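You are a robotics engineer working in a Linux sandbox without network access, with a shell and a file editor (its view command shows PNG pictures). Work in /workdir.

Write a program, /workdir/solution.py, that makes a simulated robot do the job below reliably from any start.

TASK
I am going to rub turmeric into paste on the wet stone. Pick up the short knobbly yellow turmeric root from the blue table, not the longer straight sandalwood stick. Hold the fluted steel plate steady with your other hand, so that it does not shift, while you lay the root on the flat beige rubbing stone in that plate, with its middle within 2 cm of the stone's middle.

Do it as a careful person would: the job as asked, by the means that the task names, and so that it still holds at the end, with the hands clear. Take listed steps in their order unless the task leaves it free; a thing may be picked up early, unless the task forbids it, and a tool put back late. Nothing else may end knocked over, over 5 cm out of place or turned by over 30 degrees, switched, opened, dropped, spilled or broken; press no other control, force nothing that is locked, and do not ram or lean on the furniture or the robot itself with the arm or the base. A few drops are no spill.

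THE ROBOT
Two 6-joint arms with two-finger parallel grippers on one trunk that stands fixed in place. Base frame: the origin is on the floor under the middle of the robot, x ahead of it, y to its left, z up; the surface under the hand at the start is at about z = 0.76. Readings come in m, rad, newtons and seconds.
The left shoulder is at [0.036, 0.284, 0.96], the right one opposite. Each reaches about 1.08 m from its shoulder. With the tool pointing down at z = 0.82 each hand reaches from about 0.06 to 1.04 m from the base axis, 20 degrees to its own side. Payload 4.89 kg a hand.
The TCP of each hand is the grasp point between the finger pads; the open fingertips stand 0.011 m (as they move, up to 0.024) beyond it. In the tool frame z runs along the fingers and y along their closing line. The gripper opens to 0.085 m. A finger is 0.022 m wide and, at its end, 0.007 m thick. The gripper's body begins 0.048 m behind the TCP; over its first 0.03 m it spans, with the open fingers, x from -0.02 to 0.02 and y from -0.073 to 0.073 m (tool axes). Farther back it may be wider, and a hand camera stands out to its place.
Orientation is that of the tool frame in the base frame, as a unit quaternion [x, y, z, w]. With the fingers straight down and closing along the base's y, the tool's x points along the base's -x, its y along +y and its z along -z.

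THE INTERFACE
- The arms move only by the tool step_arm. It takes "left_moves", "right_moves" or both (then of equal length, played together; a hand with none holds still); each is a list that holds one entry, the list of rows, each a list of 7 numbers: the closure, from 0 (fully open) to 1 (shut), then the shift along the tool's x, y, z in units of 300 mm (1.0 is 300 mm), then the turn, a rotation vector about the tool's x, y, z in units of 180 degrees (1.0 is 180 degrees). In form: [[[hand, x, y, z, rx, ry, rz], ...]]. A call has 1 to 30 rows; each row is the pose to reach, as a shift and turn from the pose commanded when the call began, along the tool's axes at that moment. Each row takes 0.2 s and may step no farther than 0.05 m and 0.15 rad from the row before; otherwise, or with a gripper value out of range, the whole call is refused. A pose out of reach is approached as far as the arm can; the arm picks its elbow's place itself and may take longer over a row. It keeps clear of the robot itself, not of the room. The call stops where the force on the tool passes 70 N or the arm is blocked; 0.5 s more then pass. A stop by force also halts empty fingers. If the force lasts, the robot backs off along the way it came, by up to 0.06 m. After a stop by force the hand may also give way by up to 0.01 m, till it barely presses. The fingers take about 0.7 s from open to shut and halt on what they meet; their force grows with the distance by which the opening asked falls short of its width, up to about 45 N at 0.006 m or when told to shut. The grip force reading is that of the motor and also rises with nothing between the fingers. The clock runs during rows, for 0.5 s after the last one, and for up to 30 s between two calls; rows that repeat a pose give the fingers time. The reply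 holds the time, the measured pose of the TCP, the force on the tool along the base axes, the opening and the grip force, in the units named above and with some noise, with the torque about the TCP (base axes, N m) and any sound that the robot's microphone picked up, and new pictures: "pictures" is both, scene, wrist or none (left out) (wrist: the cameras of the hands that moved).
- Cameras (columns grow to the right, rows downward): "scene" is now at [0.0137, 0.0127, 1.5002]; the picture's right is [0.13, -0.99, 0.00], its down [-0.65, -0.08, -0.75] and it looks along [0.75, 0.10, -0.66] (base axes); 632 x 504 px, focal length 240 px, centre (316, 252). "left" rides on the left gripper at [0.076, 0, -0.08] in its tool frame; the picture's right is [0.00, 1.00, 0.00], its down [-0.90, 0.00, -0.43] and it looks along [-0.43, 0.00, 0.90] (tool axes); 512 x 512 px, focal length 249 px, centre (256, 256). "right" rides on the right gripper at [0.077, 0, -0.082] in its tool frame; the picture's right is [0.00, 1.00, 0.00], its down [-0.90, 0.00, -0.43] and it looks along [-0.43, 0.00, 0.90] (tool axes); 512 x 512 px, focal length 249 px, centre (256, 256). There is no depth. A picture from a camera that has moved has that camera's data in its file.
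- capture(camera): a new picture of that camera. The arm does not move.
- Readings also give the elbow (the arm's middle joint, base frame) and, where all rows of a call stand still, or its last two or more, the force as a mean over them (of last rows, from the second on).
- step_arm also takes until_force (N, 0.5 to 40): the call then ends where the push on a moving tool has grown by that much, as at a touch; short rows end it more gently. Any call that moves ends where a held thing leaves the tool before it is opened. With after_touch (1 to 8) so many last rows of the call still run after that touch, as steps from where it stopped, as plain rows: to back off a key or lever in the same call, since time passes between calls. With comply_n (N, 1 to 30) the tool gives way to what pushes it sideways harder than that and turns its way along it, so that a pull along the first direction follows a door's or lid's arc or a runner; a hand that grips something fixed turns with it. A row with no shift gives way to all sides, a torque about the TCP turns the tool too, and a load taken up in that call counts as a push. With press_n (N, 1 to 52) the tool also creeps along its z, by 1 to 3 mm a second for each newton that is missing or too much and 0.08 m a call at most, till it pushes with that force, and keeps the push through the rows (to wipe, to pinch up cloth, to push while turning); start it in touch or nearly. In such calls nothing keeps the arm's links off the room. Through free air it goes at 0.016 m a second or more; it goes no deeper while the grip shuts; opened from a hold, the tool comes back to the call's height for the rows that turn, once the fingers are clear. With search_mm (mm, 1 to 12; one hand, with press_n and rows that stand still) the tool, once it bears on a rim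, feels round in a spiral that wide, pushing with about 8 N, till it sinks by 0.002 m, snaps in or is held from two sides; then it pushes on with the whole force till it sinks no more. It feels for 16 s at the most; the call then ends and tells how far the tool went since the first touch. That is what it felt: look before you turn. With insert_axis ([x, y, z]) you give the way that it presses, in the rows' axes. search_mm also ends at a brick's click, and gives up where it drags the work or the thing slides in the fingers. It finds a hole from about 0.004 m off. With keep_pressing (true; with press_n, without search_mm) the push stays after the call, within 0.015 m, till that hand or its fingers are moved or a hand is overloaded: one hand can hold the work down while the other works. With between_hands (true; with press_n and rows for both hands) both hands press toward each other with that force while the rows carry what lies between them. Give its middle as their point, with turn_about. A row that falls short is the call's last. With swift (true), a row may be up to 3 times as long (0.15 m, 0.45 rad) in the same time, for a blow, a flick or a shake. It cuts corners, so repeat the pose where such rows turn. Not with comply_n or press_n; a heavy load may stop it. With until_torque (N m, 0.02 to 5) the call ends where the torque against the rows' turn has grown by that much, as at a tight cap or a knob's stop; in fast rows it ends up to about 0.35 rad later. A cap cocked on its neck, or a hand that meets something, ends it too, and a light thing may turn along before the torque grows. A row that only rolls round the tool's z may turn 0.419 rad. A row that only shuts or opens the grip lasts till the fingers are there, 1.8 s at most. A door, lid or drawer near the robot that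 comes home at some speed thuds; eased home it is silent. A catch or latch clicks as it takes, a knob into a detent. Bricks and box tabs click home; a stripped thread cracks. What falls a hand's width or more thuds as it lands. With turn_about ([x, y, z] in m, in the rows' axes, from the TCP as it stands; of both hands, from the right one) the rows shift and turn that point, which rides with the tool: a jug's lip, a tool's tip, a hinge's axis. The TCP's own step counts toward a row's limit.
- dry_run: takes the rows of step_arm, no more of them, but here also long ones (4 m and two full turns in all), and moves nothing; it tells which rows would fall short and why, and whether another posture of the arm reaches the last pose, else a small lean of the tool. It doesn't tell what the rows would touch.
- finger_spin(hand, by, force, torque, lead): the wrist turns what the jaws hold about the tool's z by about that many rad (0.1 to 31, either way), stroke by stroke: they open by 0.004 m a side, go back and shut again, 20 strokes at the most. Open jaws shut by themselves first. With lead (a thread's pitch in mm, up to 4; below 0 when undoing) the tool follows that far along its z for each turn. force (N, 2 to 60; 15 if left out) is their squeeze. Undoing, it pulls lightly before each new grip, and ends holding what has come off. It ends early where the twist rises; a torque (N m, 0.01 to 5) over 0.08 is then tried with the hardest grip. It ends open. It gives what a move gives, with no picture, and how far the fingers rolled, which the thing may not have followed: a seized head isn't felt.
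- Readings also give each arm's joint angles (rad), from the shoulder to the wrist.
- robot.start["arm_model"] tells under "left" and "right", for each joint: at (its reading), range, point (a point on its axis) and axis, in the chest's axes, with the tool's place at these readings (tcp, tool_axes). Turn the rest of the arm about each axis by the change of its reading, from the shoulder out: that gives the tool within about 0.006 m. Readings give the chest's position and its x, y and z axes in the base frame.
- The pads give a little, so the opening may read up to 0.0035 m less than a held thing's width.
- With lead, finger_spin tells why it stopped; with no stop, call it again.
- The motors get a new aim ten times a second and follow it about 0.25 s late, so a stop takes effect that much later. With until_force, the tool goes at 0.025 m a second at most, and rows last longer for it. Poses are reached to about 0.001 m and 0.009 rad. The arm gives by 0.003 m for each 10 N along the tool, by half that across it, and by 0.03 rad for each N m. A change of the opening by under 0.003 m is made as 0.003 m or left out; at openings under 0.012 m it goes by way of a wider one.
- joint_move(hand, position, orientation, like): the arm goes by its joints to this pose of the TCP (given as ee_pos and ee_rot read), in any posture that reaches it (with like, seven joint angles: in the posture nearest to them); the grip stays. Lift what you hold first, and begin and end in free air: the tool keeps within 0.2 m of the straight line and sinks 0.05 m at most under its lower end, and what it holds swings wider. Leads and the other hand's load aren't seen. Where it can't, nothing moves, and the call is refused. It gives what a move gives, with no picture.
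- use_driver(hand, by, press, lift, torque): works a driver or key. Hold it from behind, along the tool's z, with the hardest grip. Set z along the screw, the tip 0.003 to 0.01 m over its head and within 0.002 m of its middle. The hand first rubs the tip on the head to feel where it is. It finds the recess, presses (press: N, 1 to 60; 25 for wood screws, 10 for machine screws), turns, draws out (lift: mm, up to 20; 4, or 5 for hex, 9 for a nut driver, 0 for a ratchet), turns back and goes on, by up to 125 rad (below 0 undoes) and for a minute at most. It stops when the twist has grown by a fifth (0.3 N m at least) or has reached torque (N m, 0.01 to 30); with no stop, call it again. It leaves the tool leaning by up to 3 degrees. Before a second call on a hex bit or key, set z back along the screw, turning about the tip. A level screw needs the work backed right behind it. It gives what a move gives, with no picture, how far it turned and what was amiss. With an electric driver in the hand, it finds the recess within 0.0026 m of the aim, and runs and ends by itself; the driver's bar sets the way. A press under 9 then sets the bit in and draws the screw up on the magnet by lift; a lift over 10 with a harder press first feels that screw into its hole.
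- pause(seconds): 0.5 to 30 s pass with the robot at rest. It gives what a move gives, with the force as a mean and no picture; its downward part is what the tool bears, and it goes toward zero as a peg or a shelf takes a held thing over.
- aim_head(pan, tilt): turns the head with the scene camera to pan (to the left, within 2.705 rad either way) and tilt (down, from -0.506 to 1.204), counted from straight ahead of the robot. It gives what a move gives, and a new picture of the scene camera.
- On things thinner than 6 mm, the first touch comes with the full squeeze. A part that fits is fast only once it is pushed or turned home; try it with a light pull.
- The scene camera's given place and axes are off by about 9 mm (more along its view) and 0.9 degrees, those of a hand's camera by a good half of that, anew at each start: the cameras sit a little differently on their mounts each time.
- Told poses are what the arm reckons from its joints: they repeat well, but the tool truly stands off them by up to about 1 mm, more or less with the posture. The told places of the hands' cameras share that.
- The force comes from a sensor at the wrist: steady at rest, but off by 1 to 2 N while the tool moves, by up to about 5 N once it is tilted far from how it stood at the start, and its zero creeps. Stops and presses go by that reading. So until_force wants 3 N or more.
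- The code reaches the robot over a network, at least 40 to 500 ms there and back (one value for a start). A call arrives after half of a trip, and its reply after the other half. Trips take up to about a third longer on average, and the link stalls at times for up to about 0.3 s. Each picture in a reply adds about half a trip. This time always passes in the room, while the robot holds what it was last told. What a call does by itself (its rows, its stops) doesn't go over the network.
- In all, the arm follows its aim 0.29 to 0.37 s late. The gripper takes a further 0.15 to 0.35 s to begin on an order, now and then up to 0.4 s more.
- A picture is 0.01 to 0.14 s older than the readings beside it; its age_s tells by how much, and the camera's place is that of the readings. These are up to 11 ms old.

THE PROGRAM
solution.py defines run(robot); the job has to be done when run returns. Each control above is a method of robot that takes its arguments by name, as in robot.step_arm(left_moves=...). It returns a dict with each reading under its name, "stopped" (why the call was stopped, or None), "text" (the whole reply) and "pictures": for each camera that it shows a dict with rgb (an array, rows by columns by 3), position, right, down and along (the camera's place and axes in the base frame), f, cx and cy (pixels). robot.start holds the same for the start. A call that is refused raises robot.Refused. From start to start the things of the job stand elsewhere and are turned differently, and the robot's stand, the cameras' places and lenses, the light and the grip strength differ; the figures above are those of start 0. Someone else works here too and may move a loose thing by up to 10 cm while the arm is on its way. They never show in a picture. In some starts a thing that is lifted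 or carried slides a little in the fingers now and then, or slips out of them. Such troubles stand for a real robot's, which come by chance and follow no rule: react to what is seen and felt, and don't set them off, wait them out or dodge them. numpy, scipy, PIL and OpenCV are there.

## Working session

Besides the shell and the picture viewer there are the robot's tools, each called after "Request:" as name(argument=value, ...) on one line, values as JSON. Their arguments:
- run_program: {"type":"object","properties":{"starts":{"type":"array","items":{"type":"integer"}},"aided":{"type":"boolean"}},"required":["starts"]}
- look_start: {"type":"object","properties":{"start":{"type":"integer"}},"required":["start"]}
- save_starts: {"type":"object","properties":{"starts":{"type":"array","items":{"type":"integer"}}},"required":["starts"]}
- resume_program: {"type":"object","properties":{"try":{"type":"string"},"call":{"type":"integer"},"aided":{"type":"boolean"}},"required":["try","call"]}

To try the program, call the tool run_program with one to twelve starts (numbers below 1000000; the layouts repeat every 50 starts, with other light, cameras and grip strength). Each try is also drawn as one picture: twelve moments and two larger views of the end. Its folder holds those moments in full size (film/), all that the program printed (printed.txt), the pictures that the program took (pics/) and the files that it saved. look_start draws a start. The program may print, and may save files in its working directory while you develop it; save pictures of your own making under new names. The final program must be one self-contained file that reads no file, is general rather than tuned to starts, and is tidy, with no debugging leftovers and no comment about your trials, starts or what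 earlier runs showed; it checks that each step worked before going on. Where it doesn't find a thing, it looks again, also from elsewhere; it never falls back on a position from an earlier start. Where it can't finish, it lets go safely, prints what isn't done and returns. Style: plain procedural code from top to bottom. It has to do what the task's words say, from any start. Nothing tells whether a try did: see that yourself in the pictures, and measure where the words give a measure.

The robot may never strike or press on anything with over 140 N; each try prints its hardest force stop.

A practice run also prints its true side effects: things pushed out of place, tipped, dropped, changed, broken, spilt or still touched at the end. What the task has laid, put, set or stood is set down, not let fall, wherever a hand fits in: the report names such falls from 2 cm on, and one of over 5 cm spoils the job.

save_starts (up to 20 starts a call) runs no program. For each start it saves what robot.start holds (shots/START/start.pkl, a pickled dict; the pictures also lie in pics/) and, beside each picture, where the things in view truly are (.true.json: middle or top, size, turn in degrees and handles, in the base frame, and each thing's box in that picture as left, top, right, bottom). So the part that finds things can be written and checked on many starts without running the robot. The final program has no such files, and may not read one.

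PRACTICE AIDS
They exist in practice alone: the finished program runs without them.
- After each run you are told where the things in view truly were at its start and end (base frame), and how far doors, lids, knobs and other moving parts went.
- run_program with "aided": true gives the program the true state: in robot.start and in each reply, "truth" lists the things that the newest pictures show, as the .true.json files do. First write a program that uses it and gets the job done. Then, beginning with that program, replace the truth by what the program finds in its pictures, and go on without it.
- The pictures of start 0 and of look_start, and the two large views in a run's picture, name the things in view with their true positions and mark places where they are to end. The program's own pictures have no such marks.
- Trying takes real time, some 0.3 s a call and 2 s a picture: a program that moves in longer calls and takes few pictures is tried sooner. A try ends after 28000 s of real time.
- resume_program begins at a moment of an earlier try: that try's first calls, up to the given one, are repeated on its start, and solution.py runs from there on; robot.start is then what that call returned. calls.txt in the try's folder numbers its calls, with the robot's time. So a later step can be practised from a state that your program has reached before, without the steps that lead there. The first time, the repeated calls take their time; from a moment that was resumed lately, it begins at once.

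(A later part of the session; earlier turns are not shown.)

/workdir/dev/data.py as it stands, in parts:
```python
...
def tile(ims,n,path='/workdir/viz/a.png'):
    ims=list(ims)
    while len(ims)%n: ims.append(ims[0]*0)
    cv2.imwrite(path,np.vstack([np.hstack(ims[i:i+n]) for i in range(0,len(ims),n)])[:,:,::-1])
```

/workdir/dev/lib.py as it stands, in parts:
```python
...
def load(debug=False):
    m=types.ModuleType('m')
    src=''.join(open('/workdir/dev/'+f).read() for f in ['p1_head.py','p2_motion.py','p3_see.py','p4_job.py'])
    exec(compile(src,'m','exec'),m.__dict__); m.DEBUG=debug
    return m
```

View /workdir/viz/a.png

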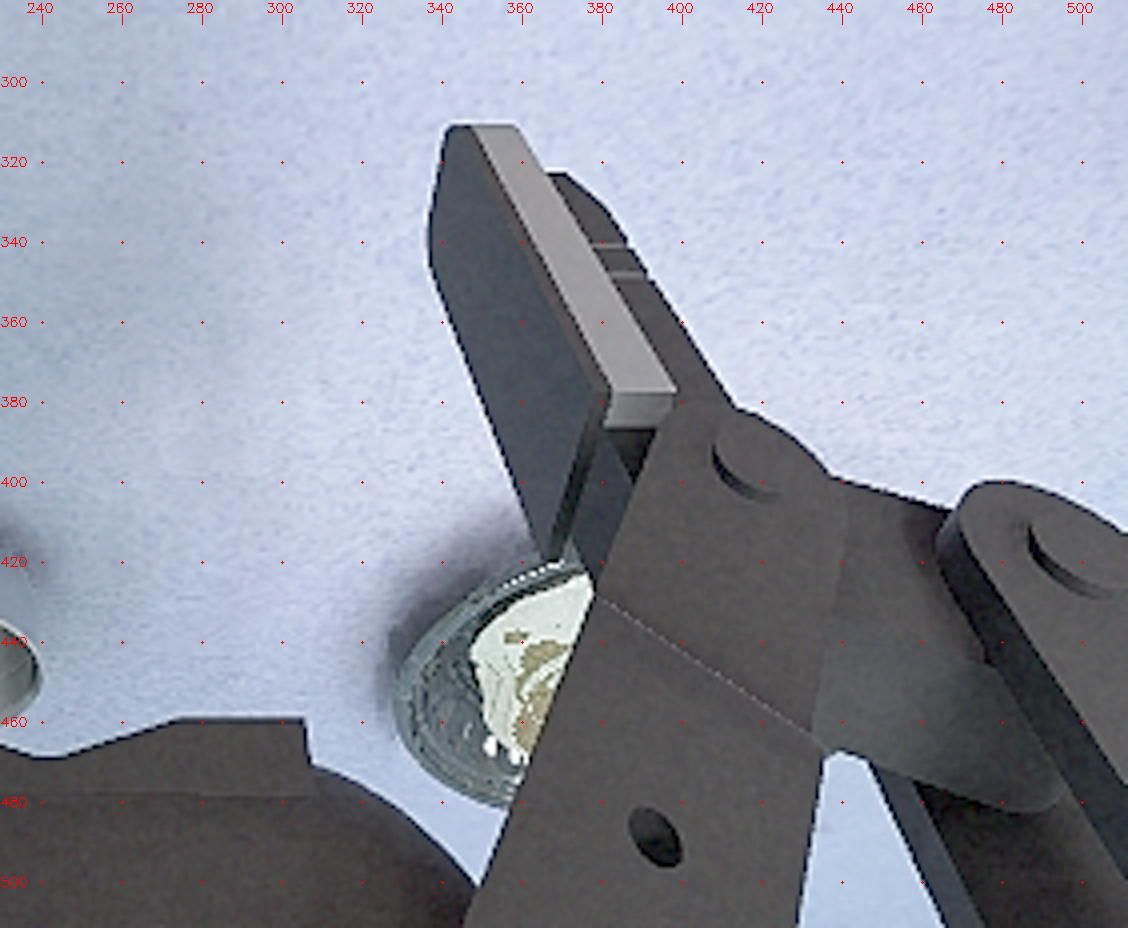

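```bash
cd /workdir/dev; ls; cat p1_head.py p2_motion.py
```

```text
base.py
col.py
data.py
ev1.py
ev2.py
ev3.py
griptest.py
kin.py
lib.py
p1_head.py
p2_motion.py
p3_see.py
p3_truth.py
p4_job.py
reach.py
sheet.py
v1.py
vis.py
"""Lay the turmeric root on the rubbing stone while the other hand holds the plate.

A hand's attitude is (heading, lean, roll): the fingers lean from straight down toward
the heading, and the hand is then rolled about its fingers. At roll 0 the hand camera
is underneath, at half a turn it is on top and looks straight down past the fingertips.
"""
import cv2
import numpy as np
from scipy import ndimage
from scipy.optimize import least_squares
from scipy.spatial.transform import Rotation

# The robot (m, rad).
SIDE = {"left": 1, "right": -1}
ARM_BASE = np.array([0.06, 0.42, 0.96])
ARM_OFFSET, WRIST_LENGTH, TOOL_LENGTH = 0.134, 0.100, 0.242
MAX_STRETCH, MAX_TWIST = 0.808, 2.95
FULL_OPENING = 0.085
TIP, PAD_HALF_WIDTH = 0.0245, 0.011
UP = np.array([0.0, 0.0, 1.0])

# The things (m); heights count from the table top.
TABLE_Z = 0.76
TABLE_COLOUR = np.array([0.76, 0.87, 1.0], np.float32)
WORK_MIDDLE = np.array([0.9, 0.0])
ROOT_LENGTH, ROOT_WIDTH, ROOT_HALF_HEIGHT = 0.054, 0.014, 0.0065
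PLATE_RADIUS, RIM_HEIGHT, STONE_HEIGHT = 0.0905, 0.021, 0.015

# The way of working (m).
LOOK_HEIGHT, CHECK_HEIGHT, CARRY_HEIGHT = 0.09, 0.03, 0.038
ROOT_OPENING, RIM_OPENING = 0.040, 0.020
ROOT_SQUEEZE = 5.0
RIM_DEPTH, RIM_LIFT = 0.012, 0.003
GOOD_ENOUGH = 0.012
ATTEMPTS = 7

state = {}


class Unfinished(Exception):
    """The job cannot be carried on."""


# ---------------------------------------------------------------- moving

def direction(heading):
    return np.array([np.cos(heading), np.sin(heading), 0.0])


def at_height(point, height):
    return np.array([point[0], point[1], TABLE_Z + height])


def distance(a, b):
    return float(np.hypot(a[0] - b[0], a[1] - b[1]))


def tool_axes(attitude):
    heading, lean, roll = attitude
    return Rotation.from_euler("ZYZ", [heading, np.pi - lean, roll]).as_matrix()


def pose(hand):
    reading = state["reading"]
    return np.array(reading[hand + "_ee_pos"]), Rotation.from_quat(reading[hand + "_ee_rot"]).as_matrix()


def opening(hand):
    return state["reading"][hand + "_gripper_width"]


def from_base(hand, point):
    return point - ARM_BASE * [1, SIDE[hand], 1]


def bearing(hand, point):
    offset = from_base(hand, point)
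    return np.arctan2(offset[1], offset[0])


def reachable(hand, position, attitude):
    """Whether the elbow stays bent and the last joint inside its range."""
    axes = tool_axes(attitude)
    wrist = from_base(hand, position - TOOL_LENGTH * axes[:, 2])
    azimuth = np.arctan2(wrist[1], wrist[0]) + SIDE[hand] * np.arcsin(ARM_OFFSET / np.hypot(*wrist[:2]))
    across = direction(azimuth + np.pi / 2)
    link = np.cross(axes[:, 2], across)
    link /= np.linalg.norm(link)
    stretch = np.linalg.norm(np.cross(wrist - WRIST_LENGTH * link, across))
    twist = np.arctan2(link @ axes[:, 1], -link @ axes[:, 0])
    unwrapped_twist = azimuth - attitude[0] + attitude[2]
    return stretch < MAX_STRETCH and abs(twist) < MAX_TWIST and abs(twist - unwrapped_twist) < 1.0


def send(hand, steps, **options):
    closure = 1.0 - state["asked"][hand] / FULL_OPENING
    rows = [[closure] + [float(value) for value in step] for step in steps]
    state["reading"] = state["robot"].step_arm(**{hand + "_moves": [rows]}, **options)
    log(hand, options)
    return state["reading"]["stopped"]


def set_jaws(hand, width):
    state["asked"][hand] = width
    send(hand, np.zeros((4, 6)))
    return opening(hand)


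def move(hand, target, attitude=None, width=None, stride=0.04, **options):
    """Go along a straight line; gives the reason if the arm was stopped on the way."""
    start, start_axes = pose(hand)
    first = state["attitude"][hand]
    last = first if attitude is None else np.array(attitude)
    if width is not None:
        state["asked"][hand] = width
    residue = Rotation.from_matrix(start_axes @ tool_axes(first).T).as_rotvec()
    change = last - first
    turn = np.hypot(abs(change[0]) + abs(change[2]), change[1]) + np.linalg.norm(residue)
    count = int(max(np.linalg.norm(target - start) / stride, turn / 0.13)) + 1
    for shares in np.array_split(np.arange(1, count + 1) / count, (count + 21) // 22):
        here, axes = pose(hand)
        steps = []
        for share in shares:
            aim = Rotation.from_rotvec(residue * (1 - share)).as_matrix() @ tool_axes(first + share * change)
            shift = axes.T @ (start + share * (target - start) - here)
            steps.append(np.r_[shift / 0.3, Rotation.from_matrix(axes.T @ aim).as_rotvec() / np.pi])
        stopped = send(hand, steps, **options)
        state["attitude"][hand] = first + shares[-1] * change
        if stopped:
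            return stopped
    return None


def arrive(hand, target, attitude=None, width=None, stride=0.04):
    """A move through free air; tells whether the hand got there."""
    move(hand, target, attitude, width, stride)
    return np.linalg.norm(pose(hand)[0] - target) < 0.006


def rise(hand, height):
    move(hand, pose(hand)[0] + height * UP, stride=0.015)


def feel_down(hand, z):
    """Sink gently, at most to this z; tells whether something was touched."""
    target = pose(hand)[0]
    target[2] = z
    return move(hand, target, stride=0.0015, until_force=4.0) is not None


def park(hand):
    """Take the empty hand up and out to its own side, clear of the head camera's view."""
    side = SIDE[hand]
    place = np.array([0.55, 0.55 * side, TABLE_Z + 0.22])
    here = pose(hand)[0]
    if np.linalg.norm(here - place) < 0.01:
        return
    if here[2] < TABLE_Z + 0.11:
        move(hand, at_height(here, 0.12), stride=0.025)
    move(hand, place, (0.0, 0.0, state["attitude"][hand][2] / 2), FULL_OPENING)
```

```bash
cd /workdir/dev; cat p3_see.py
```

```text
# ---------------------------------------------------------------- seeing

def look(camera):
    """A new picture; a hand camera's place is corrected by its calibration."""
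    picture = dict(state["robot"].capture(camera=camera)["pictures"][camera])
    if camera in state["mount"]:
        picture["position"] = picture["position"] + pose(camera)[1] @ state["mount"][camera]
    return picture


def project(picture, points):
    """Columns and rows, counted from the first pixel's centre; far off for points behind."""
    rays = points - picture["position"]
    depth = np.maximum(rays @ picture["along"], 1e-6)
    return np.stack([picture["cx"] - 0.5 + picture["f"] * (rays @ picture["right"]) / depth,
                     picture["cy"] - 0.5 + picture["f"] * (rays @ picture["down"]) / depth], axis=-1)


def sample(image, pixels):
    pixels = np.clip(pixels, -10, 5000).astype(np.float32)
    return cv2.remap(image, pixels[..., 0], pixels[..., 1], cv2.INTER_LINEAR)


def grid(middle, half, step):
    """Points of a level square, as rows along x and columns along y."""
    span = np.arange(-half, half + step / 2, step)
    x, y = np.meshgrid(middle[0] + span, middle[1] + span, indexing="ij")
    return np.stack([x, y, np.full_like(x, middle[2])], axis=-1)


def colours(picture, points):
    """The colours at these points, scaled so that the table has its usual blue; black if unseen."""
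    rgb = picture["rgb"].astype(np.float32)
    table = sample(rgb, project(picture, grid(at_height(WORK_MIDDLE, 0.0), 0.45, 0.01))).reshape(-1, 3)
    table = table[(table[:, 2] > 1.02 * table[:, 0]) & (table[:, 2] > 60) & (table[:, 2] < 252)]
    usual = np.median(table, axis=0) if len(table) > 20 else TABLE_COLOUR * 200
    return sample(rgb, project(picture, points)) * (TABLE_COLOUR / usual)


def is_table(rgb):
    red, green, blue = np.moveaxis(rgb, -1, 0)
    return (blue > 0.55) & ((red < 0.92 * blue) | (blue > 1.1)) & (green < 1.2 * blue)


def mount_error(picture, position, axes):
    """How far a hand camera sits from its told place (tool axes), from the open pads' outline."""
    inner, outer, front, back, end = FULL_OPENING / 2, FULL_OPENING / 2 + 0.007, 0.011, -0.011, 0.011
    edges = [((back, inner, end - 0.035), (back, inner, end - 0.007)),
             ((back + 0.005, inner, end), (front - 0.004, inner, end)),
             ((front, inner + 0.0015, end), (front, outer - 0.001, end)),
             ((front, outer, end - 0.002), (front, outer, end - 0.008))]
    points, normals = [], []
    for side in (1, -1):
        for ends in np.array(edges) * [1, side, 1]:
            ends = position + ends @ axes.T
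            along = np.diff(project(picture, ends), axis=0)[0]
            points += list(np.linspace(*ends, 8))
            normals += [side * np.array([along[1], -along[0]]) / np.linalg.norm(along)] * 8
    points, normals = np.array(points), np.array(normals)
    blue = picture["rgb"][..., 2].astype(np.float32)
    best = np.zeros(3)
    for half, gap in ((0.014, 2.5), (0.0021, 1.5), (0.0007, 1.5)):
        span = np.linspace(-half, half, 29 if half > 0.01 else 15)
        shifts = best + np.stack(np.meshgrid(span, span, span), axis=-1).reshape(-1, 3)
        pixels = project(picture, points - (shifts @ axes.T)[:, None])
        outside, inside = sample(blue, pixels + gap * normals), sample(blue, pixels - gap * normals)
        contrast = (outside - inside) / (outside + 20)
        index = np.argmax(contrast.mean(axis=1))
        best = shifts[index]
    if DEBUG: state["fit"] = (pixels[index], contrast[index], best)
    return best if np.mean(contrast[index] > 0.15) > 0.85 else None


def orange_blobs(rgb):
    """Masks of the orange-yellow patches, each cut at half of its own strength."""
    red, green, blue = np.moveaxis(cv2.GaussianBlur(rgb, (0, 0), 0.8), -1, 0)
    orange = np.minimum(1.4 * (red - green), green - blue) / (np.maximum(red, 0.3) + 0.05)
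    labels, _ = ndimage.label(orange > 0.03)
    for label, box in enumerate(ndimage.find_objects(labels), start=1):
        patch = np.where(labels[box] == label, orange[box], 0.0)
        if patch.max() < 0.07 or np.count_nonzero(patch) < 40:
            continue
        parts, count = ndimage.label(patch > 0.55 * patch.max() - 0.04)
        for part in range(1, count + 1):
            cells = np.argwhere(parts == part)
            if len(cells) >= 30:
                yield cells + [box[0].start, box[1].start]


def measure(points):
    """Middle, axis angle, length and width of a patch of level points."""
    mean = points.mean(axis=0)
    along = np.linalg.eigh(np.cov((points - mean)[:, :2].T))[1][:, 1]
    angle = np.arctan2(along[1], along[0])
    low, high = np.percentile((points - mean) @ direction(angle), [1, 99])
    width = 3.6 * np.std((points - mean) @ direction(angle + np.pi / 2))
    return mean + direction(angle) * (low + high) / 2, angle, high - low, width


def find_roots(picture, plate, near=None):
    """Middle and axis angle of whatever looks like the turmeric root, the likeliest first."""
    def patches(middle, half, step):
        points = grid(middle, half, step)
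        for cells in orange_blobs(colours(picture, points)):
            yield measure(points[cells[:, 0], cells[:, 1]])

    if near is None:
        shapes = list(patches(at_height(WORK_MIDDLE, ROOT_HALF_HEIGHT), 0.7, 0.002))
    else:
        shapes = list(patches(at_height(near, ROOT_HALF_HEIGHT), 0.16, 0.001))
    in_plate = []
    if plate is not None:
        shapes = [shape for shape in shapes if distance(shape[0], plate) > PLATE_RADIUS]
        in_plate = list(patches(at_height(plate, STONE_HEIGHT + ROOT_HALF_HEIGHT), PLATE_RADIUS + 0.02, 0.001))
        in_plate = [shape for shape in in_plate if distance(shape[0], plate) <= PLATE_RADIUS]

    def lies_free(middle, angle, length, width):
        turns = np.linspace(0, 2 * np.pi, 24, endpoint=False)[:, None]
        ring = (middle + np.cos(turns) * (length / 2 + 0.010) * direction(angle)
                + np.sin(turns) * (width / 2 + 0.008) * direction(angle + np.pi / 2))
        rgb = colours(picture, ring[None])[0]
        return is_table(rgb).mean() > 0.55 and min(rgb[0].max(), rgb[12].max()) > 0.35

    def root_sized(middle, angle, length, width):
        return 0.040 < length < 0.067 and 0.007 < width < min(0.028, 0.6 * length)

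    roots = [shape for shape in shapes if root_sized(*shape) and lies_free(*shape)]
    roots += [shape for shape in in_plate if root_sized(*shape)]
    roots.sort(key=lambda shape: abs(shape[2] - ROOT_LENGTH) + 0.5 * abs(shape[3] - ROOT_WIDTH))
    if DEBUG: print([np.round(r[2:], 4) for r in roots])
    return [shape[:2] for shape in roots]


def find_held_root(picture, hand):
    """The middle of the root between the fingers, or None."""
    expected = pose(hand)[0] + grasp_offset(state["attitude"][hand])
    forward = direction(state["attitude"][hand][0])
    points = grid(expected, 0.06, 0.0005)
    points = points[np.abs((points - expected) @ np.cross(UP, forward)) < 0.012][None]
    red, green, blue = np.moveaxis(colours(picture, points), -1, 0)
    orange = np.minimum(1.4 * (red - green), green - blue) / (red + 0.15) > 0.17
    if np.count_nonzero(orange) < 500:
        return None
    middle, _, length, _ = measure(points[orange])
    if DEBUG: print(length)
    return middle if 0.035 < length < 0.075 else None


def find_plate(picture, near=None):
    """The rough middle of the plate: a dark ring round something beige, on the blue table."""
    step = 0.005
    points = grid(at_height(WORK_MIDDLE if near is None else near, RIM_HEIGHT), 0.7 if near is None else 0.27, step)
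    rgb = colours(picture, points)
    radius = np.linalg.norm(grid(np.zeros(3), 0.125, step), axis=-1)

    def share(mask, inner, outer):
        ring = ((radius >= inner) & (radius <= outer)).astype(np.float32)
        return cv2.filter2D(mask.astype(np.float32), -1, ring / ring.sum(), borderType=cv2.BORDER_CONSTANT)

    score = (share((rgb[..., 2] < 0.55) & (rgb[..., 2] > 0.0), 0.070, 0.087) * share(is_table(rgb), 0.100, 0.125)
             * share(is_beige(rgb), 0.0, 0.042))
    best = np.unravel_index(np.argmax(score), score.shape)
    if DEBUG: print(score[best])
    return points[best] if score[best] > 0.25 else None


def find_rim(picture, near):
    """The plate's exact middle, from a circle fitted to the outer edge of its rim."""
    middle = find_plate(picture, near)
    if middle is None:
        return None
    turns = np.linspace(0, 2 * np.pi, 120, endpoint=False)
    spokes = np.array([direction(turn) for turn in turns])
    for reach in (0.016, 0.006):
        radii = PLATE_RADIUS + np.arange(-reach - 0.003, reach + 0.003, 0.00025)
        blue = colours(picture, middle + spokes[:, None] * radii[None, :, None])[..., 2]
        step = ndimage.gaussian_filter1d(np.log(blue + 0.1), 3.0, axis=1, order=1)[:, 12:-12]
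        index = np.argmax(step, axis=1) + 12
        clear = blue[np.arange(len(turns)), index + 11] > 0.5
        edge = (middle + spokes * radii[index, None])[clear, :2]
        if len(edge) < 40:
            return None
        fit = least_squares(lambda xy: np.linalg.norm(edge - xy, axis=1) - PLATE_RADIUS, middle[:2],
                            loss="cauchy", f_scale=0.001)
        middle = at_height(fit.x, RIM_HEIGHT)
    if DEBUG: print(len(edge), np.count_nonzero(np.abs(fit.fun) < 0.002), np.median(fit.fun)); state["edge"] = edge
    return middle if np.count_nonzero(np.abs(fit.fun) < 0.002) > 45 else None


def is_beige(rgb):
    return rgb[..., 0] - 0.8 * rgb[..., 2] > 0.1


def find_stone(picture, plate):
    """The middle of the stone's top, or None unless the whole stone is in view."""
    step = 0.001
    points = grid(at_height(plate, STONE_HEIGHT), PLATE_RADIUS, step)
    mask = is_beige(colours(picture, points)) & (np.linalg.norm(points - plate, axis=-1) < PLATE_RADIUS)
    disc = np.linalg.norm(grid(np.zeros(3), 0.006, step), axis=-1) <= 0.006
    labels, count = ndimage.label(ndimage.binary_opening(ndimage.binary_fill_holes(mask), disc))
    if count == 0:
        return None
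    largest = labels == 1 + np.argmax(np.bincount(labels.ravel())[1:])
    outline = cv2.moments(cv2.convexHull(np.argwhere(largest).astype(np.int32)))
    if DEBUG: print(outline["m00"], largest.sum())
    if not 0.0085 < outline["m00"] * step ** 2 < 0.0135:
        return None
    return points[0, 0] + step * np.array([outline["m10"], outline["m01"], 0.0]) / outline["m00"]
```

```bash
cd /workdir/dev; cat p4_job.py p3_truth.py
```

```text
# ---------------------------------------------------------------- the root

def grasp_offset(attitude):
    """From the TCP to the middle of a root that lies just inside the pads' lowest corner."""
    corner = tool_axes(attitude) @ [-PAD_HALF_WIDTH, 0.0, TIP]
    return corner + (ROOT_HALF_HEIGHT - 0.0015) * UP + 0.002 * direction(attitude[0])


def can_work_at(hand, middle, attitude):
    position = middle - grasp_offset(attitude)
    return all(reachable(hand, position + height * UP, attitude) for height in (0.0, LOOK_HEIGHT))


def plan_grasp(hand, root, goal, goal_headings):
    """The attitudes for taking the root and for laying it at the goal, or None.

    The hand leans along the root, and equally at both places, so that both
    fingertips are level and the root comes down flat.
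    """
    middle, axis = root
    roll_now = state["attitude"][hand][2]
    for skew in np.radians([0, -12, 12]):
        for lean in np.radians([25, 30, 35, 40, 45]):
            for roll in sorted((np.pi, -np.pi), key=lambda value: abs(value - roll_now)):
                takes = [((axis + skew + flip + np.pi) % (2 * np.pi) - np.pi, lean, roll) for flip in (0, np.pi)]
                takes = [take for take in takes if can_work_at(hand, middle, take)]
                lays = [(heading, lean, roll) for heading in goal_headings]
                lays = [lay for lay in lays if can_work_at(hand, goal, lay)]
                if takes and lays:
                    return min(takes, key=lambda take: abs(take[0] - bearing(hand, middle))), lays[0]
    return None


def holds_root(hand):
    squeeze = state["reading"][hand + "_finger_force"]
    return squeeze > ROOT_SQUEEZE and opening(hand) > max(0.007, state["asked"][hand] + 0.0005)


def grip_root(hand):
    """Close in small steps, as a hard grip would crush the root; tells whether it is held."""
    while not holds_root(hand) and state["asked"][hand] > 0.008:
        set_jaws(hand, min(0.0175, state["asked"][hand] - 0.0031))
    return holds_root(hand)


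def pick_up(hand, root, plate, goal, goal_headings):
    """Take the root and lift it; gives the attitude for laying it at the goal, or None."""
    height, width = LOOK_HEIGHT, FULL_OPENING
    for _ in range(6):
        plan = plan_grasp(hand, root, goal, goal_headings)
        if plan is None:
            return None
        take, lay = plan
        grasp = root[0] - grasp_offset(take)
        if abs(take[0] - state["attitude"][hand][0]) > 0.4 or distance(grasp, pose(hand)[0]) > 0.05:
            height, width = LOOK_HEIGHT, FULL_OPENING
            if pose(hand)[0][2] < grasp[2] + height - 0.01:
                rise(hand, height - CHECK_HEIGHT)
        if not arrive(hand, grasp + height * UP, take, width):
            return None
        expected, root = root, find_root(look(hand, "root%.2f" % height), plate, near=root[0])
        if root is None:
            return None
        unmoved = distance(root[0], expected[0]) < 0.005 and abs(np.sin(root[1] - expected[1])) < 0.15
        if unmoved and height == CHECK_HEIGHT:
            break
        height, width = CHECK_HEIGHT, ROOT_OPENING
    else:
        return None

    grasp = root[0] - grasp_offset(take)
    if move(hand, grasp + 0.005 * UP, stride=0.005, until_force=5.0) is None:
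        if not feel_down(hand, grasp[2] - 0.014):
            return None
    print("  touch error", pose(hand)[0][2] - grasp[2] + 0.0015)
    rise(hand, 0.003)
    if grip_root(hand):
        rise(hand, CARRY_HEIGHT - (root[0][2] - ROOT_HALF_HEIGHT - TABLE_Z))
        if grip_root(hand):
            return lay
    set_jaws(hand, ROOT_OPENING)
    return None


def carry(hand, point, attitude):
    """Bring the root low over this point; tells whether it is still in the fingers."""
    middle = at_height(point, CARRY_HEIGHT + ROOT_HALF_HEIGHT)
    return arrive(hand, middle - grasp_offset(attitude), attitude, stride=0.025) and grip_root(hand)


def set_down(hand, goal):
    """Lower the root until its middle rests at the goal, let go, and lift the hand clear."""
    held = find_held_root(look(hand, "held"), hand)
    if held is None:
        held = pose(hand)[0] + grasp_offset(state["attitude"][hand])
    target = pose(hand)[0] + goal - held
    target[2] = goal[2] - grasp_offset(state["attitude"][hand])[2]
    if move(hand, target + 0.007 * UP, stride=0.005, until_force=5.0) is None and holds_root(hand):
        feel_down(hand, target[2] - 0.010)
    print("  touch error", pose(hand)[0][2] - target[2])
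    if not holds_root(hand):
        return False
    set_jaws(hand, ROOT_OPENING)
    rise(hand, 0.04)
    return True


def bring_nearer(root, plate):
    """Move a root that lies awkwardly to a free spot in front, across the robot's view."""
    spot = free_spot(plate)
    headings = (np.pi / 2, -np.pi / 2)
    for hand in sorted(SIDE, key=lambda name: np.linalg.norm(from_base(name, root[0]))):
        if plan_grasp(hand, root, spot, headings):
            lay = pick_up(hand, root, plate, spot, headings)
            if lay and carry(hand, spot, lay):
                set_down(hand, spot)
            return
    raise Unfinished("the turmeric root is out of reach")


# ---------------------------------------------------------------- the plate

def rim_grip(hand, plate, attitude):
    """The TCP's place when the pads lie above and below the plate's nearest lip."""
    axes = tool_axes(attitude)
    edge = plate - PLATE_RADIUS * direction(attitude[0])
    return edge + (RIM_DEPTH - TIP) * axes[:, 2] + RIM_LIFT * SIDE[hand] * axes[:, 1]


def holds_rim(hand):
    return state["asked"][hand] == 0.0 and 0.003 < opening(hand) < 0.011


def release_plate(hand):
    set_jaws(hand, RIM_OPENING)
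    here, axes = pose(hand)
    move(hand, here - 0.04 * axes[:, 2], stride=0.008)
    state["at_rim"] = None


def hold_plate(hand, plate):
    """Pinch the plate's rim; gives the plate's middle, or None."""
    for _ in range(4):
        attitude = (bearing(hand, plate), np.radians(46), SIDE[hand] * np.pi / 2)
        back = -tool_axes(attitude)[:, 2]
        if not arrive(hand, rim_grip(hand, plate, attitude) + 0.05 * back + 0.08 * UP, attitude, RIM_OPENING):
            return None
        plate = find_plate(look(hand, "plate_far"), near=plate)
        if plate is None or not reachable(hand, rim_grip(hand, plate, attitude), attitude):
            return None
        if not arrive(hand, rim_grip(hand, plate, attitude) + 0.03 * back, stride=0.025):
            return None
        seen = find_plate(look(hand, "plate_near"), near=plate)
        if seen is None or distance(seen, plate) > 0.006:
            plate = plate if seen is None else seen
            continue
        state["at_rim"] = hand
        if move(hand, rim_grip(hand, plate, attitude), stride=0.004, until_force=4.0) is None:
            set_jaws(hand, 0.011)
            set_jaws(hand, 0.0)
            if holds_rim(hand):
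                return plate
        release_plate(hand)
    return None


def lay_on_stone(layer, holder, plate, lay):
    """With the root in hand: hold the plate, lay the root, and tell whether it lies well."""
    forward = direction(lay[0])
    if not carry(layer, plate - 0.21 * forward, lay):
        return False
    plate = hold_plate(holder, plate)
    if plate is None or not carry(layer, plate - 0.115 * forward, lay):
        return False
    stone = find_stone(look(layer, "stone"), plate)
    if stone is None or not carry(layer, stone, lay) or not holds_rim(holder):
        return False
    if not set_down(layer, stone + ROOT_HALF_HEIGHT * UP):
        return False
    move(layer, pose(layer)[0] - 0.06 * forward + 0.04 * UP, width=FULL_OPENING, stride=0.02)
    picture = look(layer, "laid")
    root, stone = find_root(picture, plate, near=stone), find_stone(picture, plate)
    if root is None or stone is None:
        return False
    print("The root lies %.0f mm from the stone's middle." % (1000 * distance(root[0], stone)))
    return holds_rim(holder) and distance(root[0], stone) < GOOD_ENOUGH


# ---------------------------------------------------------------- the job

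def clear_hands():
    """Let go of whatever is held and take both hands away."""
    if state["at_rim"]:
        holder = state["at_rim"]
        release_plate(holder)
        park(holder)
    for hand in SIDE:
        if holds_root(hand):
            feel_down(hand, TABLE_Z + 0.015)
            set_jaws(hand, ROOT_OPENING)
        park(hand)


def do_job():
    for hand in SIDE:
        move(hand, np.array([0.60, 0.3 * SIDE[hand], TABLE_Z + 0.14]))
        calibrate(hand)
    for _ in range(ATTEMPTS):
        plate, root = survey()
        layer, holder = sorted(SIDE, key=lambda hand: np.linalg.norm(from_base(hand, plate)))
        goal = at_height(plate, STONE_HEIGHT + ROOT_HALF_HEIGHT)
        headings = [bearing(layer, plate) - 0.2 * SIDE[layer]]
        done = False
        if plan_grasp(layer, root, goal, headings):
            lay = pick_up(layer, root, plate, goal, headings)
            done = lay is not None and lay_on_stone(layer, holder, plate, lay)
        else:
            bring_nearer(root, plate)
        clear_hands()
        if done:
            look("scene", "end")
            return
    raise Unfinished("the turmeric root is not laid on the middle of the stone")


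def run(robot):
    state.update(robot=robot, reading=robot.start, at_rim=None, mount={},
                 asked={hand: FULL_OPENING for hand in SIDE},
                 attitude={hand: np.zeros(3) for hand in SIDE})
    try:
        do_job()
        print("Done: the turmeric root lies on the stone.")
    except (Unfinished, robot.Refused) as reason:
        print("Not done:", reason)
        clear_hands()
# ---------------------------------------------------------------- truth stubs
import pickle
DUMP = []
KNOWN = {}
def log(hand, options):
    r = state["reading"]
    print("   ", hand, r["time_s"], r[hand + "_ee_pos"], "F", r[hand + "_contact_force"], "w", r[hand + "_gripper_width"], r[hand + "_finger_force"], options or "", (r["stopped"] or "")[:90])

def look(camera, tag=""):
    reply = state["robot"].capture(camera=camera)
    picture = dict(reply["pictures"][camera])
    for t in reply["truth"]:
        if t["name"] == "rubbing stone" and "top" not in t: continue
        KNOWN[t["name"]] = t
    picture["truth"] = {k: KNOWN[k] for k in KNOWN}
    picture["tag"] = tag; picture["camera"] = camera
    if camera != "scene":
        picture["pose"] = pose(camera); picture["opening"] = opening(camera)
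    DUMP.append(picture)
    pickle.dump(DUMP, open("dump.pkl", "wb"))
    r = KNOWN["turmeric root"]; p = KNOWN["fluted steel plate"]
    print("  look", camera, tag, "root", r["centre"], r["yaw"], r["tilt"], "plate", p["centre"], p["yaw"], p["tilt"])
    return picture

def calibrate(hand):
    look(hand, "calibrate")

def find_root(picture, plate, near=None):
    t = picture["truth"]["turmeric root"]
    return np.array(t["centre"]), np.radians(t["yaw"])

def find_held_root(picture, hand):
    return np.array(picture["truth"]["turmeric root"]["centre"])

def find_plate(picture, near=None):
    return at_height(picture["truth"]["fluted steel plate"]["centre"], RIM_HEIGHT)

def find_stone(picture, plate):
    return np.array(picture["truth"]["rubbing stone"]["top"])

def survey():
    for hand in SIDE:
        park(hand)
    state["reading"] = state["robot"].aim_head(pan=0.0, tilt=0.72)
    picture = look("scene", "survey")
    plate = find_plate(picture)
    return plate, find_root(picture, plate)

def free_spot(plate):
    return at_height(plate + [-0.23, 0.1, 0], ROOT_HALF_HEIGHT)
```

```bash
cd /workdir/dev; cat lib.py data.py ev1.py ev2.py ev3.py
```

```text
import types
def load(debug=False):
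    m=types.ModuleType('m')
    src=''.join(open('/workdir/dev/'+f).read() for f in ['p1_head.py','p2_motion.py','p3_see.py','p4_job.py'])
    exec(compile(src,'m','exec'),m.__dict__); m.DEBUG=debug
    return m
import pickle,glob,cv2,numpy as np,os
def dumps(pattern='runs/*/dump.pkl'):
    for f in sorted(glob.glob('/workdir/'+pattern)):
        yield f.split('/')[-2],pickle.load(open(f,'rb'))
def tile(ims,n,path='/workdir/viz/a.png'):
    ims=list(ims)
    while len(ims)%n: ims.append(ims[0]*0)
    cv2.imwrite(path,np.vstack([np.hstack(ims[i:i+n]) for i in range(0,len(ims),n)])[:,:,::-1])
import sys,time;sys.path.insert(0,'dev')
from data import *
import lib
from scipy.spatial.transform import Rotation
m=lib.load()
np.set_printoptions(precision=1,suppress=True,legacy='1.25')
for n,D in dumps('runs/010*/dump.pkl'):
    s=n.split('start')[1]
    st=pickle.load(open(f'shots/{s}/start.pkl','rb'))
    out=[]
    for p in D:
        if p['camera']!='scene' and p['opening']>0.08:
            t=time.time();e=m.mount_error(p,*p['pose'])
            out.append((p['camera'][0],p['tag'],None if e is None else e*1000))
    for h in ('left','right'):
        e=m.mount_error(st['pictures'][h],np.array(st[h+'_ee_pos']),Rotation.from_quat(st[h+'_ee_rot']).as_matrix())
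        out.append((h[0],'start',None if e is None else e*1000))
    print(n,*[f'{a}{b[:3]}{c}' for a,b,c in sorted(out,key=lambda x:x[0])])
print(time.time()-t)
import sys,time;sys.path.insert(0,'dev')
from data import *
import lib
m=lib.load()
np.set_printoptions(precision=1,suppress=True,legacy='1.25')
res={}
def add(k,n,v): res.setdefault(k,[]).append((n,v))
for n,D in dumps(sys.argv[1] if len(sys.argv)>1 else 'runs/*/dump.pkl'):
    mount={}
    for p in D:
        p=dict(p); h=p['camera']; T=p['truth']; tag=p['tag']
        if 'told' in p: p['position']=p['told']
        if tag=='calibrate':
            e=m.mount_error(p,*p['pose'])
            if e is not None: mount[h]=e
            continue
        if h in mount: p['position']=p['position']+p['pose'][1]@mount[h]
        R=np.array(T['turmeric root']['centre']);P=m.at_height(T['fluted steel plate']['centre'],m.RIM_HEIGHT);S=np.array(T['rubbing stone']['top'])
        def err(x,t): return None if x is None else (x-t)[:2]*1000
        if h=='scene':
            pl=m.find_plate(p); add(tag+' plate',n,err(pl,P))
            r=m.find_roots(p,pl); add(tag+' root',n,err(r[0][0] if r else None,R))
            if len(r)>1: print(n,tag,'many',r)
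        elif tag.startswith('root') or tag=='laid':
            r=m.find_roots(p,P,R); add(tag+' root',n,err(r[0][0] if r else None,R))
            if r: add(tag+' angle',n,np.array([(np.degrees(r[0][1])-T['turmeric root']['yaw']+90)%180-90]))
            if len(r)>1: print(n,tag,'many',r)
        elif tag.startswith('plate'):
            add(tag,n,err(m.find_rim(p,P+[0.02,0.01,0]),P))
        elif tag=='held':
            from scipy.spatial.transform import Rotation
            m.state['reading']={h+'_ee_pos':p['pose'][0],h+'_ee_rot':Rotation.from_matrix(p['pose'][1]).as_quat()}
            a=p['pose'][1][:,2]; m.state['attitude']={h:(np.arctan2(a[1],a[0]),np.arccos(-a[2]),np.pi)}
            add(tag,n,err(m.find_held_root(p,h),R))
        if tag in('stone','laid'):
            add(tag+' stone',n,err(m.find_stone(p,P),S))
for k,v in res.items():
    ok=np.array([x for n,x in v if x is not None])
    print(k,len(ok),'/',len(v),*(['mean',ok.mean(0),'sd',ok.std(0),'max',np.abs(ok).max(0),v[int(np.argmax([0 if x is None else np.abs(x).max() for n,x in v]))][0]] if len(ok) else []),'MISS',[n for n,x in v if x is None])
import sys,time;sys.path.insert(0,'dev')
from data import *
import lib
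m=lib.load(True)
np.set_printoptions(precision=1,suppress=True,legacy='1.25',linewidth=200)
ims=[]
for n,i in [('010_start2',0),('010_start4',1),('010_start16',1)]:
    D=pickle.load(open(f'runs/{n}/dump.pkl','rb')); p=D[i]
    m.mount_error(p,*p['pose']); px,c,b=m.state['fit']; print(n,b*1000,c.reshape(8,8).mean(1))
    im=cv2.resize(p['rgb'][280:420,100:420],None,fx=4,fy=4,interpolation=cv2.INTER_CUBIC)
    for u,v in px: cv2.circle(im,(int((u-100+.5)*4),int((v-280+.5)*4)),2,(255,0,0),-1)
    ims.append(im)
tile(ims,1)
```

```bash
cd /workdir; cat > dev/g1.py <<'E'
import sys;sys.path.insert(0,'dev')
from data import *
D=pickle.load(open('runs/010_start16/dump.pkl','rb')); p=D[1]
im=cv2.resize(p['rgb'][280:512,0:512],None,fx=3,fy=3,interpolation=cv2.INTER_CUBIC)
D=pickle.load(open('runs/010_start2/dump.pkl','rb')); p=D[0]
im2=cv2.resize(p['rgb'][280:512,0:512],None,fx=3,fy=3,interpolation=cv2.INTER_CUBIC)
tile([im,im2],1)
E
python dev/g1.py; python dev/ev1.py
```

```text
010_start1 lcal[-3.1 -4.1 -7.4] lsta[-3.1 -4.1 -6.9] rcal[-3.4  1.  -0.8] rrooNone rlaiNone rsta[-3.1  0.6 -0.8]
010_start11 lcal[-6.  -5.7 -3.2] lsta[-5.9 -5.8 -3.3] rcal[ 8.5 -5.3 -6.7] rroo[ 8.7 -6.3 -6.6] rlaiNone rsta[ 8.3 -5.4 -6.7]
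010_start16 lcal[5.2 0.5 0.5] lsta[5.2 0.8 0.6] rcal[4.7 2.9 1.4] rroo[4.3 2.7 0.8] rlai[4.2 4.  1.1] rsta[4.6 3.  1.3]
010_start2 lcalNone lstaNone rcal[3.8 0.  1. ] rroo[3.4 0.6 0.4] rlai[ 3.8  1.5 -0.4] rsta[3.8 0.  0.9]
010_start3 lcal[ 8.7  1.  -6.7] lsta[ 9.3  0.9 -6.9] rcal[ 1.1 -2.1 -9.2] rroo[  0.3  -1.1 -10. ] rlai[ 0.9 -0.5 -9.4] rsta[ 0.6 -2.4 -9.6]
010_start4 lcal[-3.8 -0.1  2.4] lsta[-4.3 -0.1  2.3] rcalNone rrooNone rlaiNone rstaNone
010_start6 lcal[-0.9  7.1  7.7] lsta[-0.9  7.3  7.5] rcal[ 3.7  3.7 -5.4] rroo[ 3.7  3.2 -6.1] rlaiNone rsta[ 3.7  3.8 -5.6]
010_start7 lcal[ 0.4 -2.9 -2.5] lsta[ 0.6 -2.9 -3. ] rcal[ 2.   2.2 -3.3] rrooNone rlaiNone rsta[ 2.   2.6 -3.7]
0.3340778350830078
```

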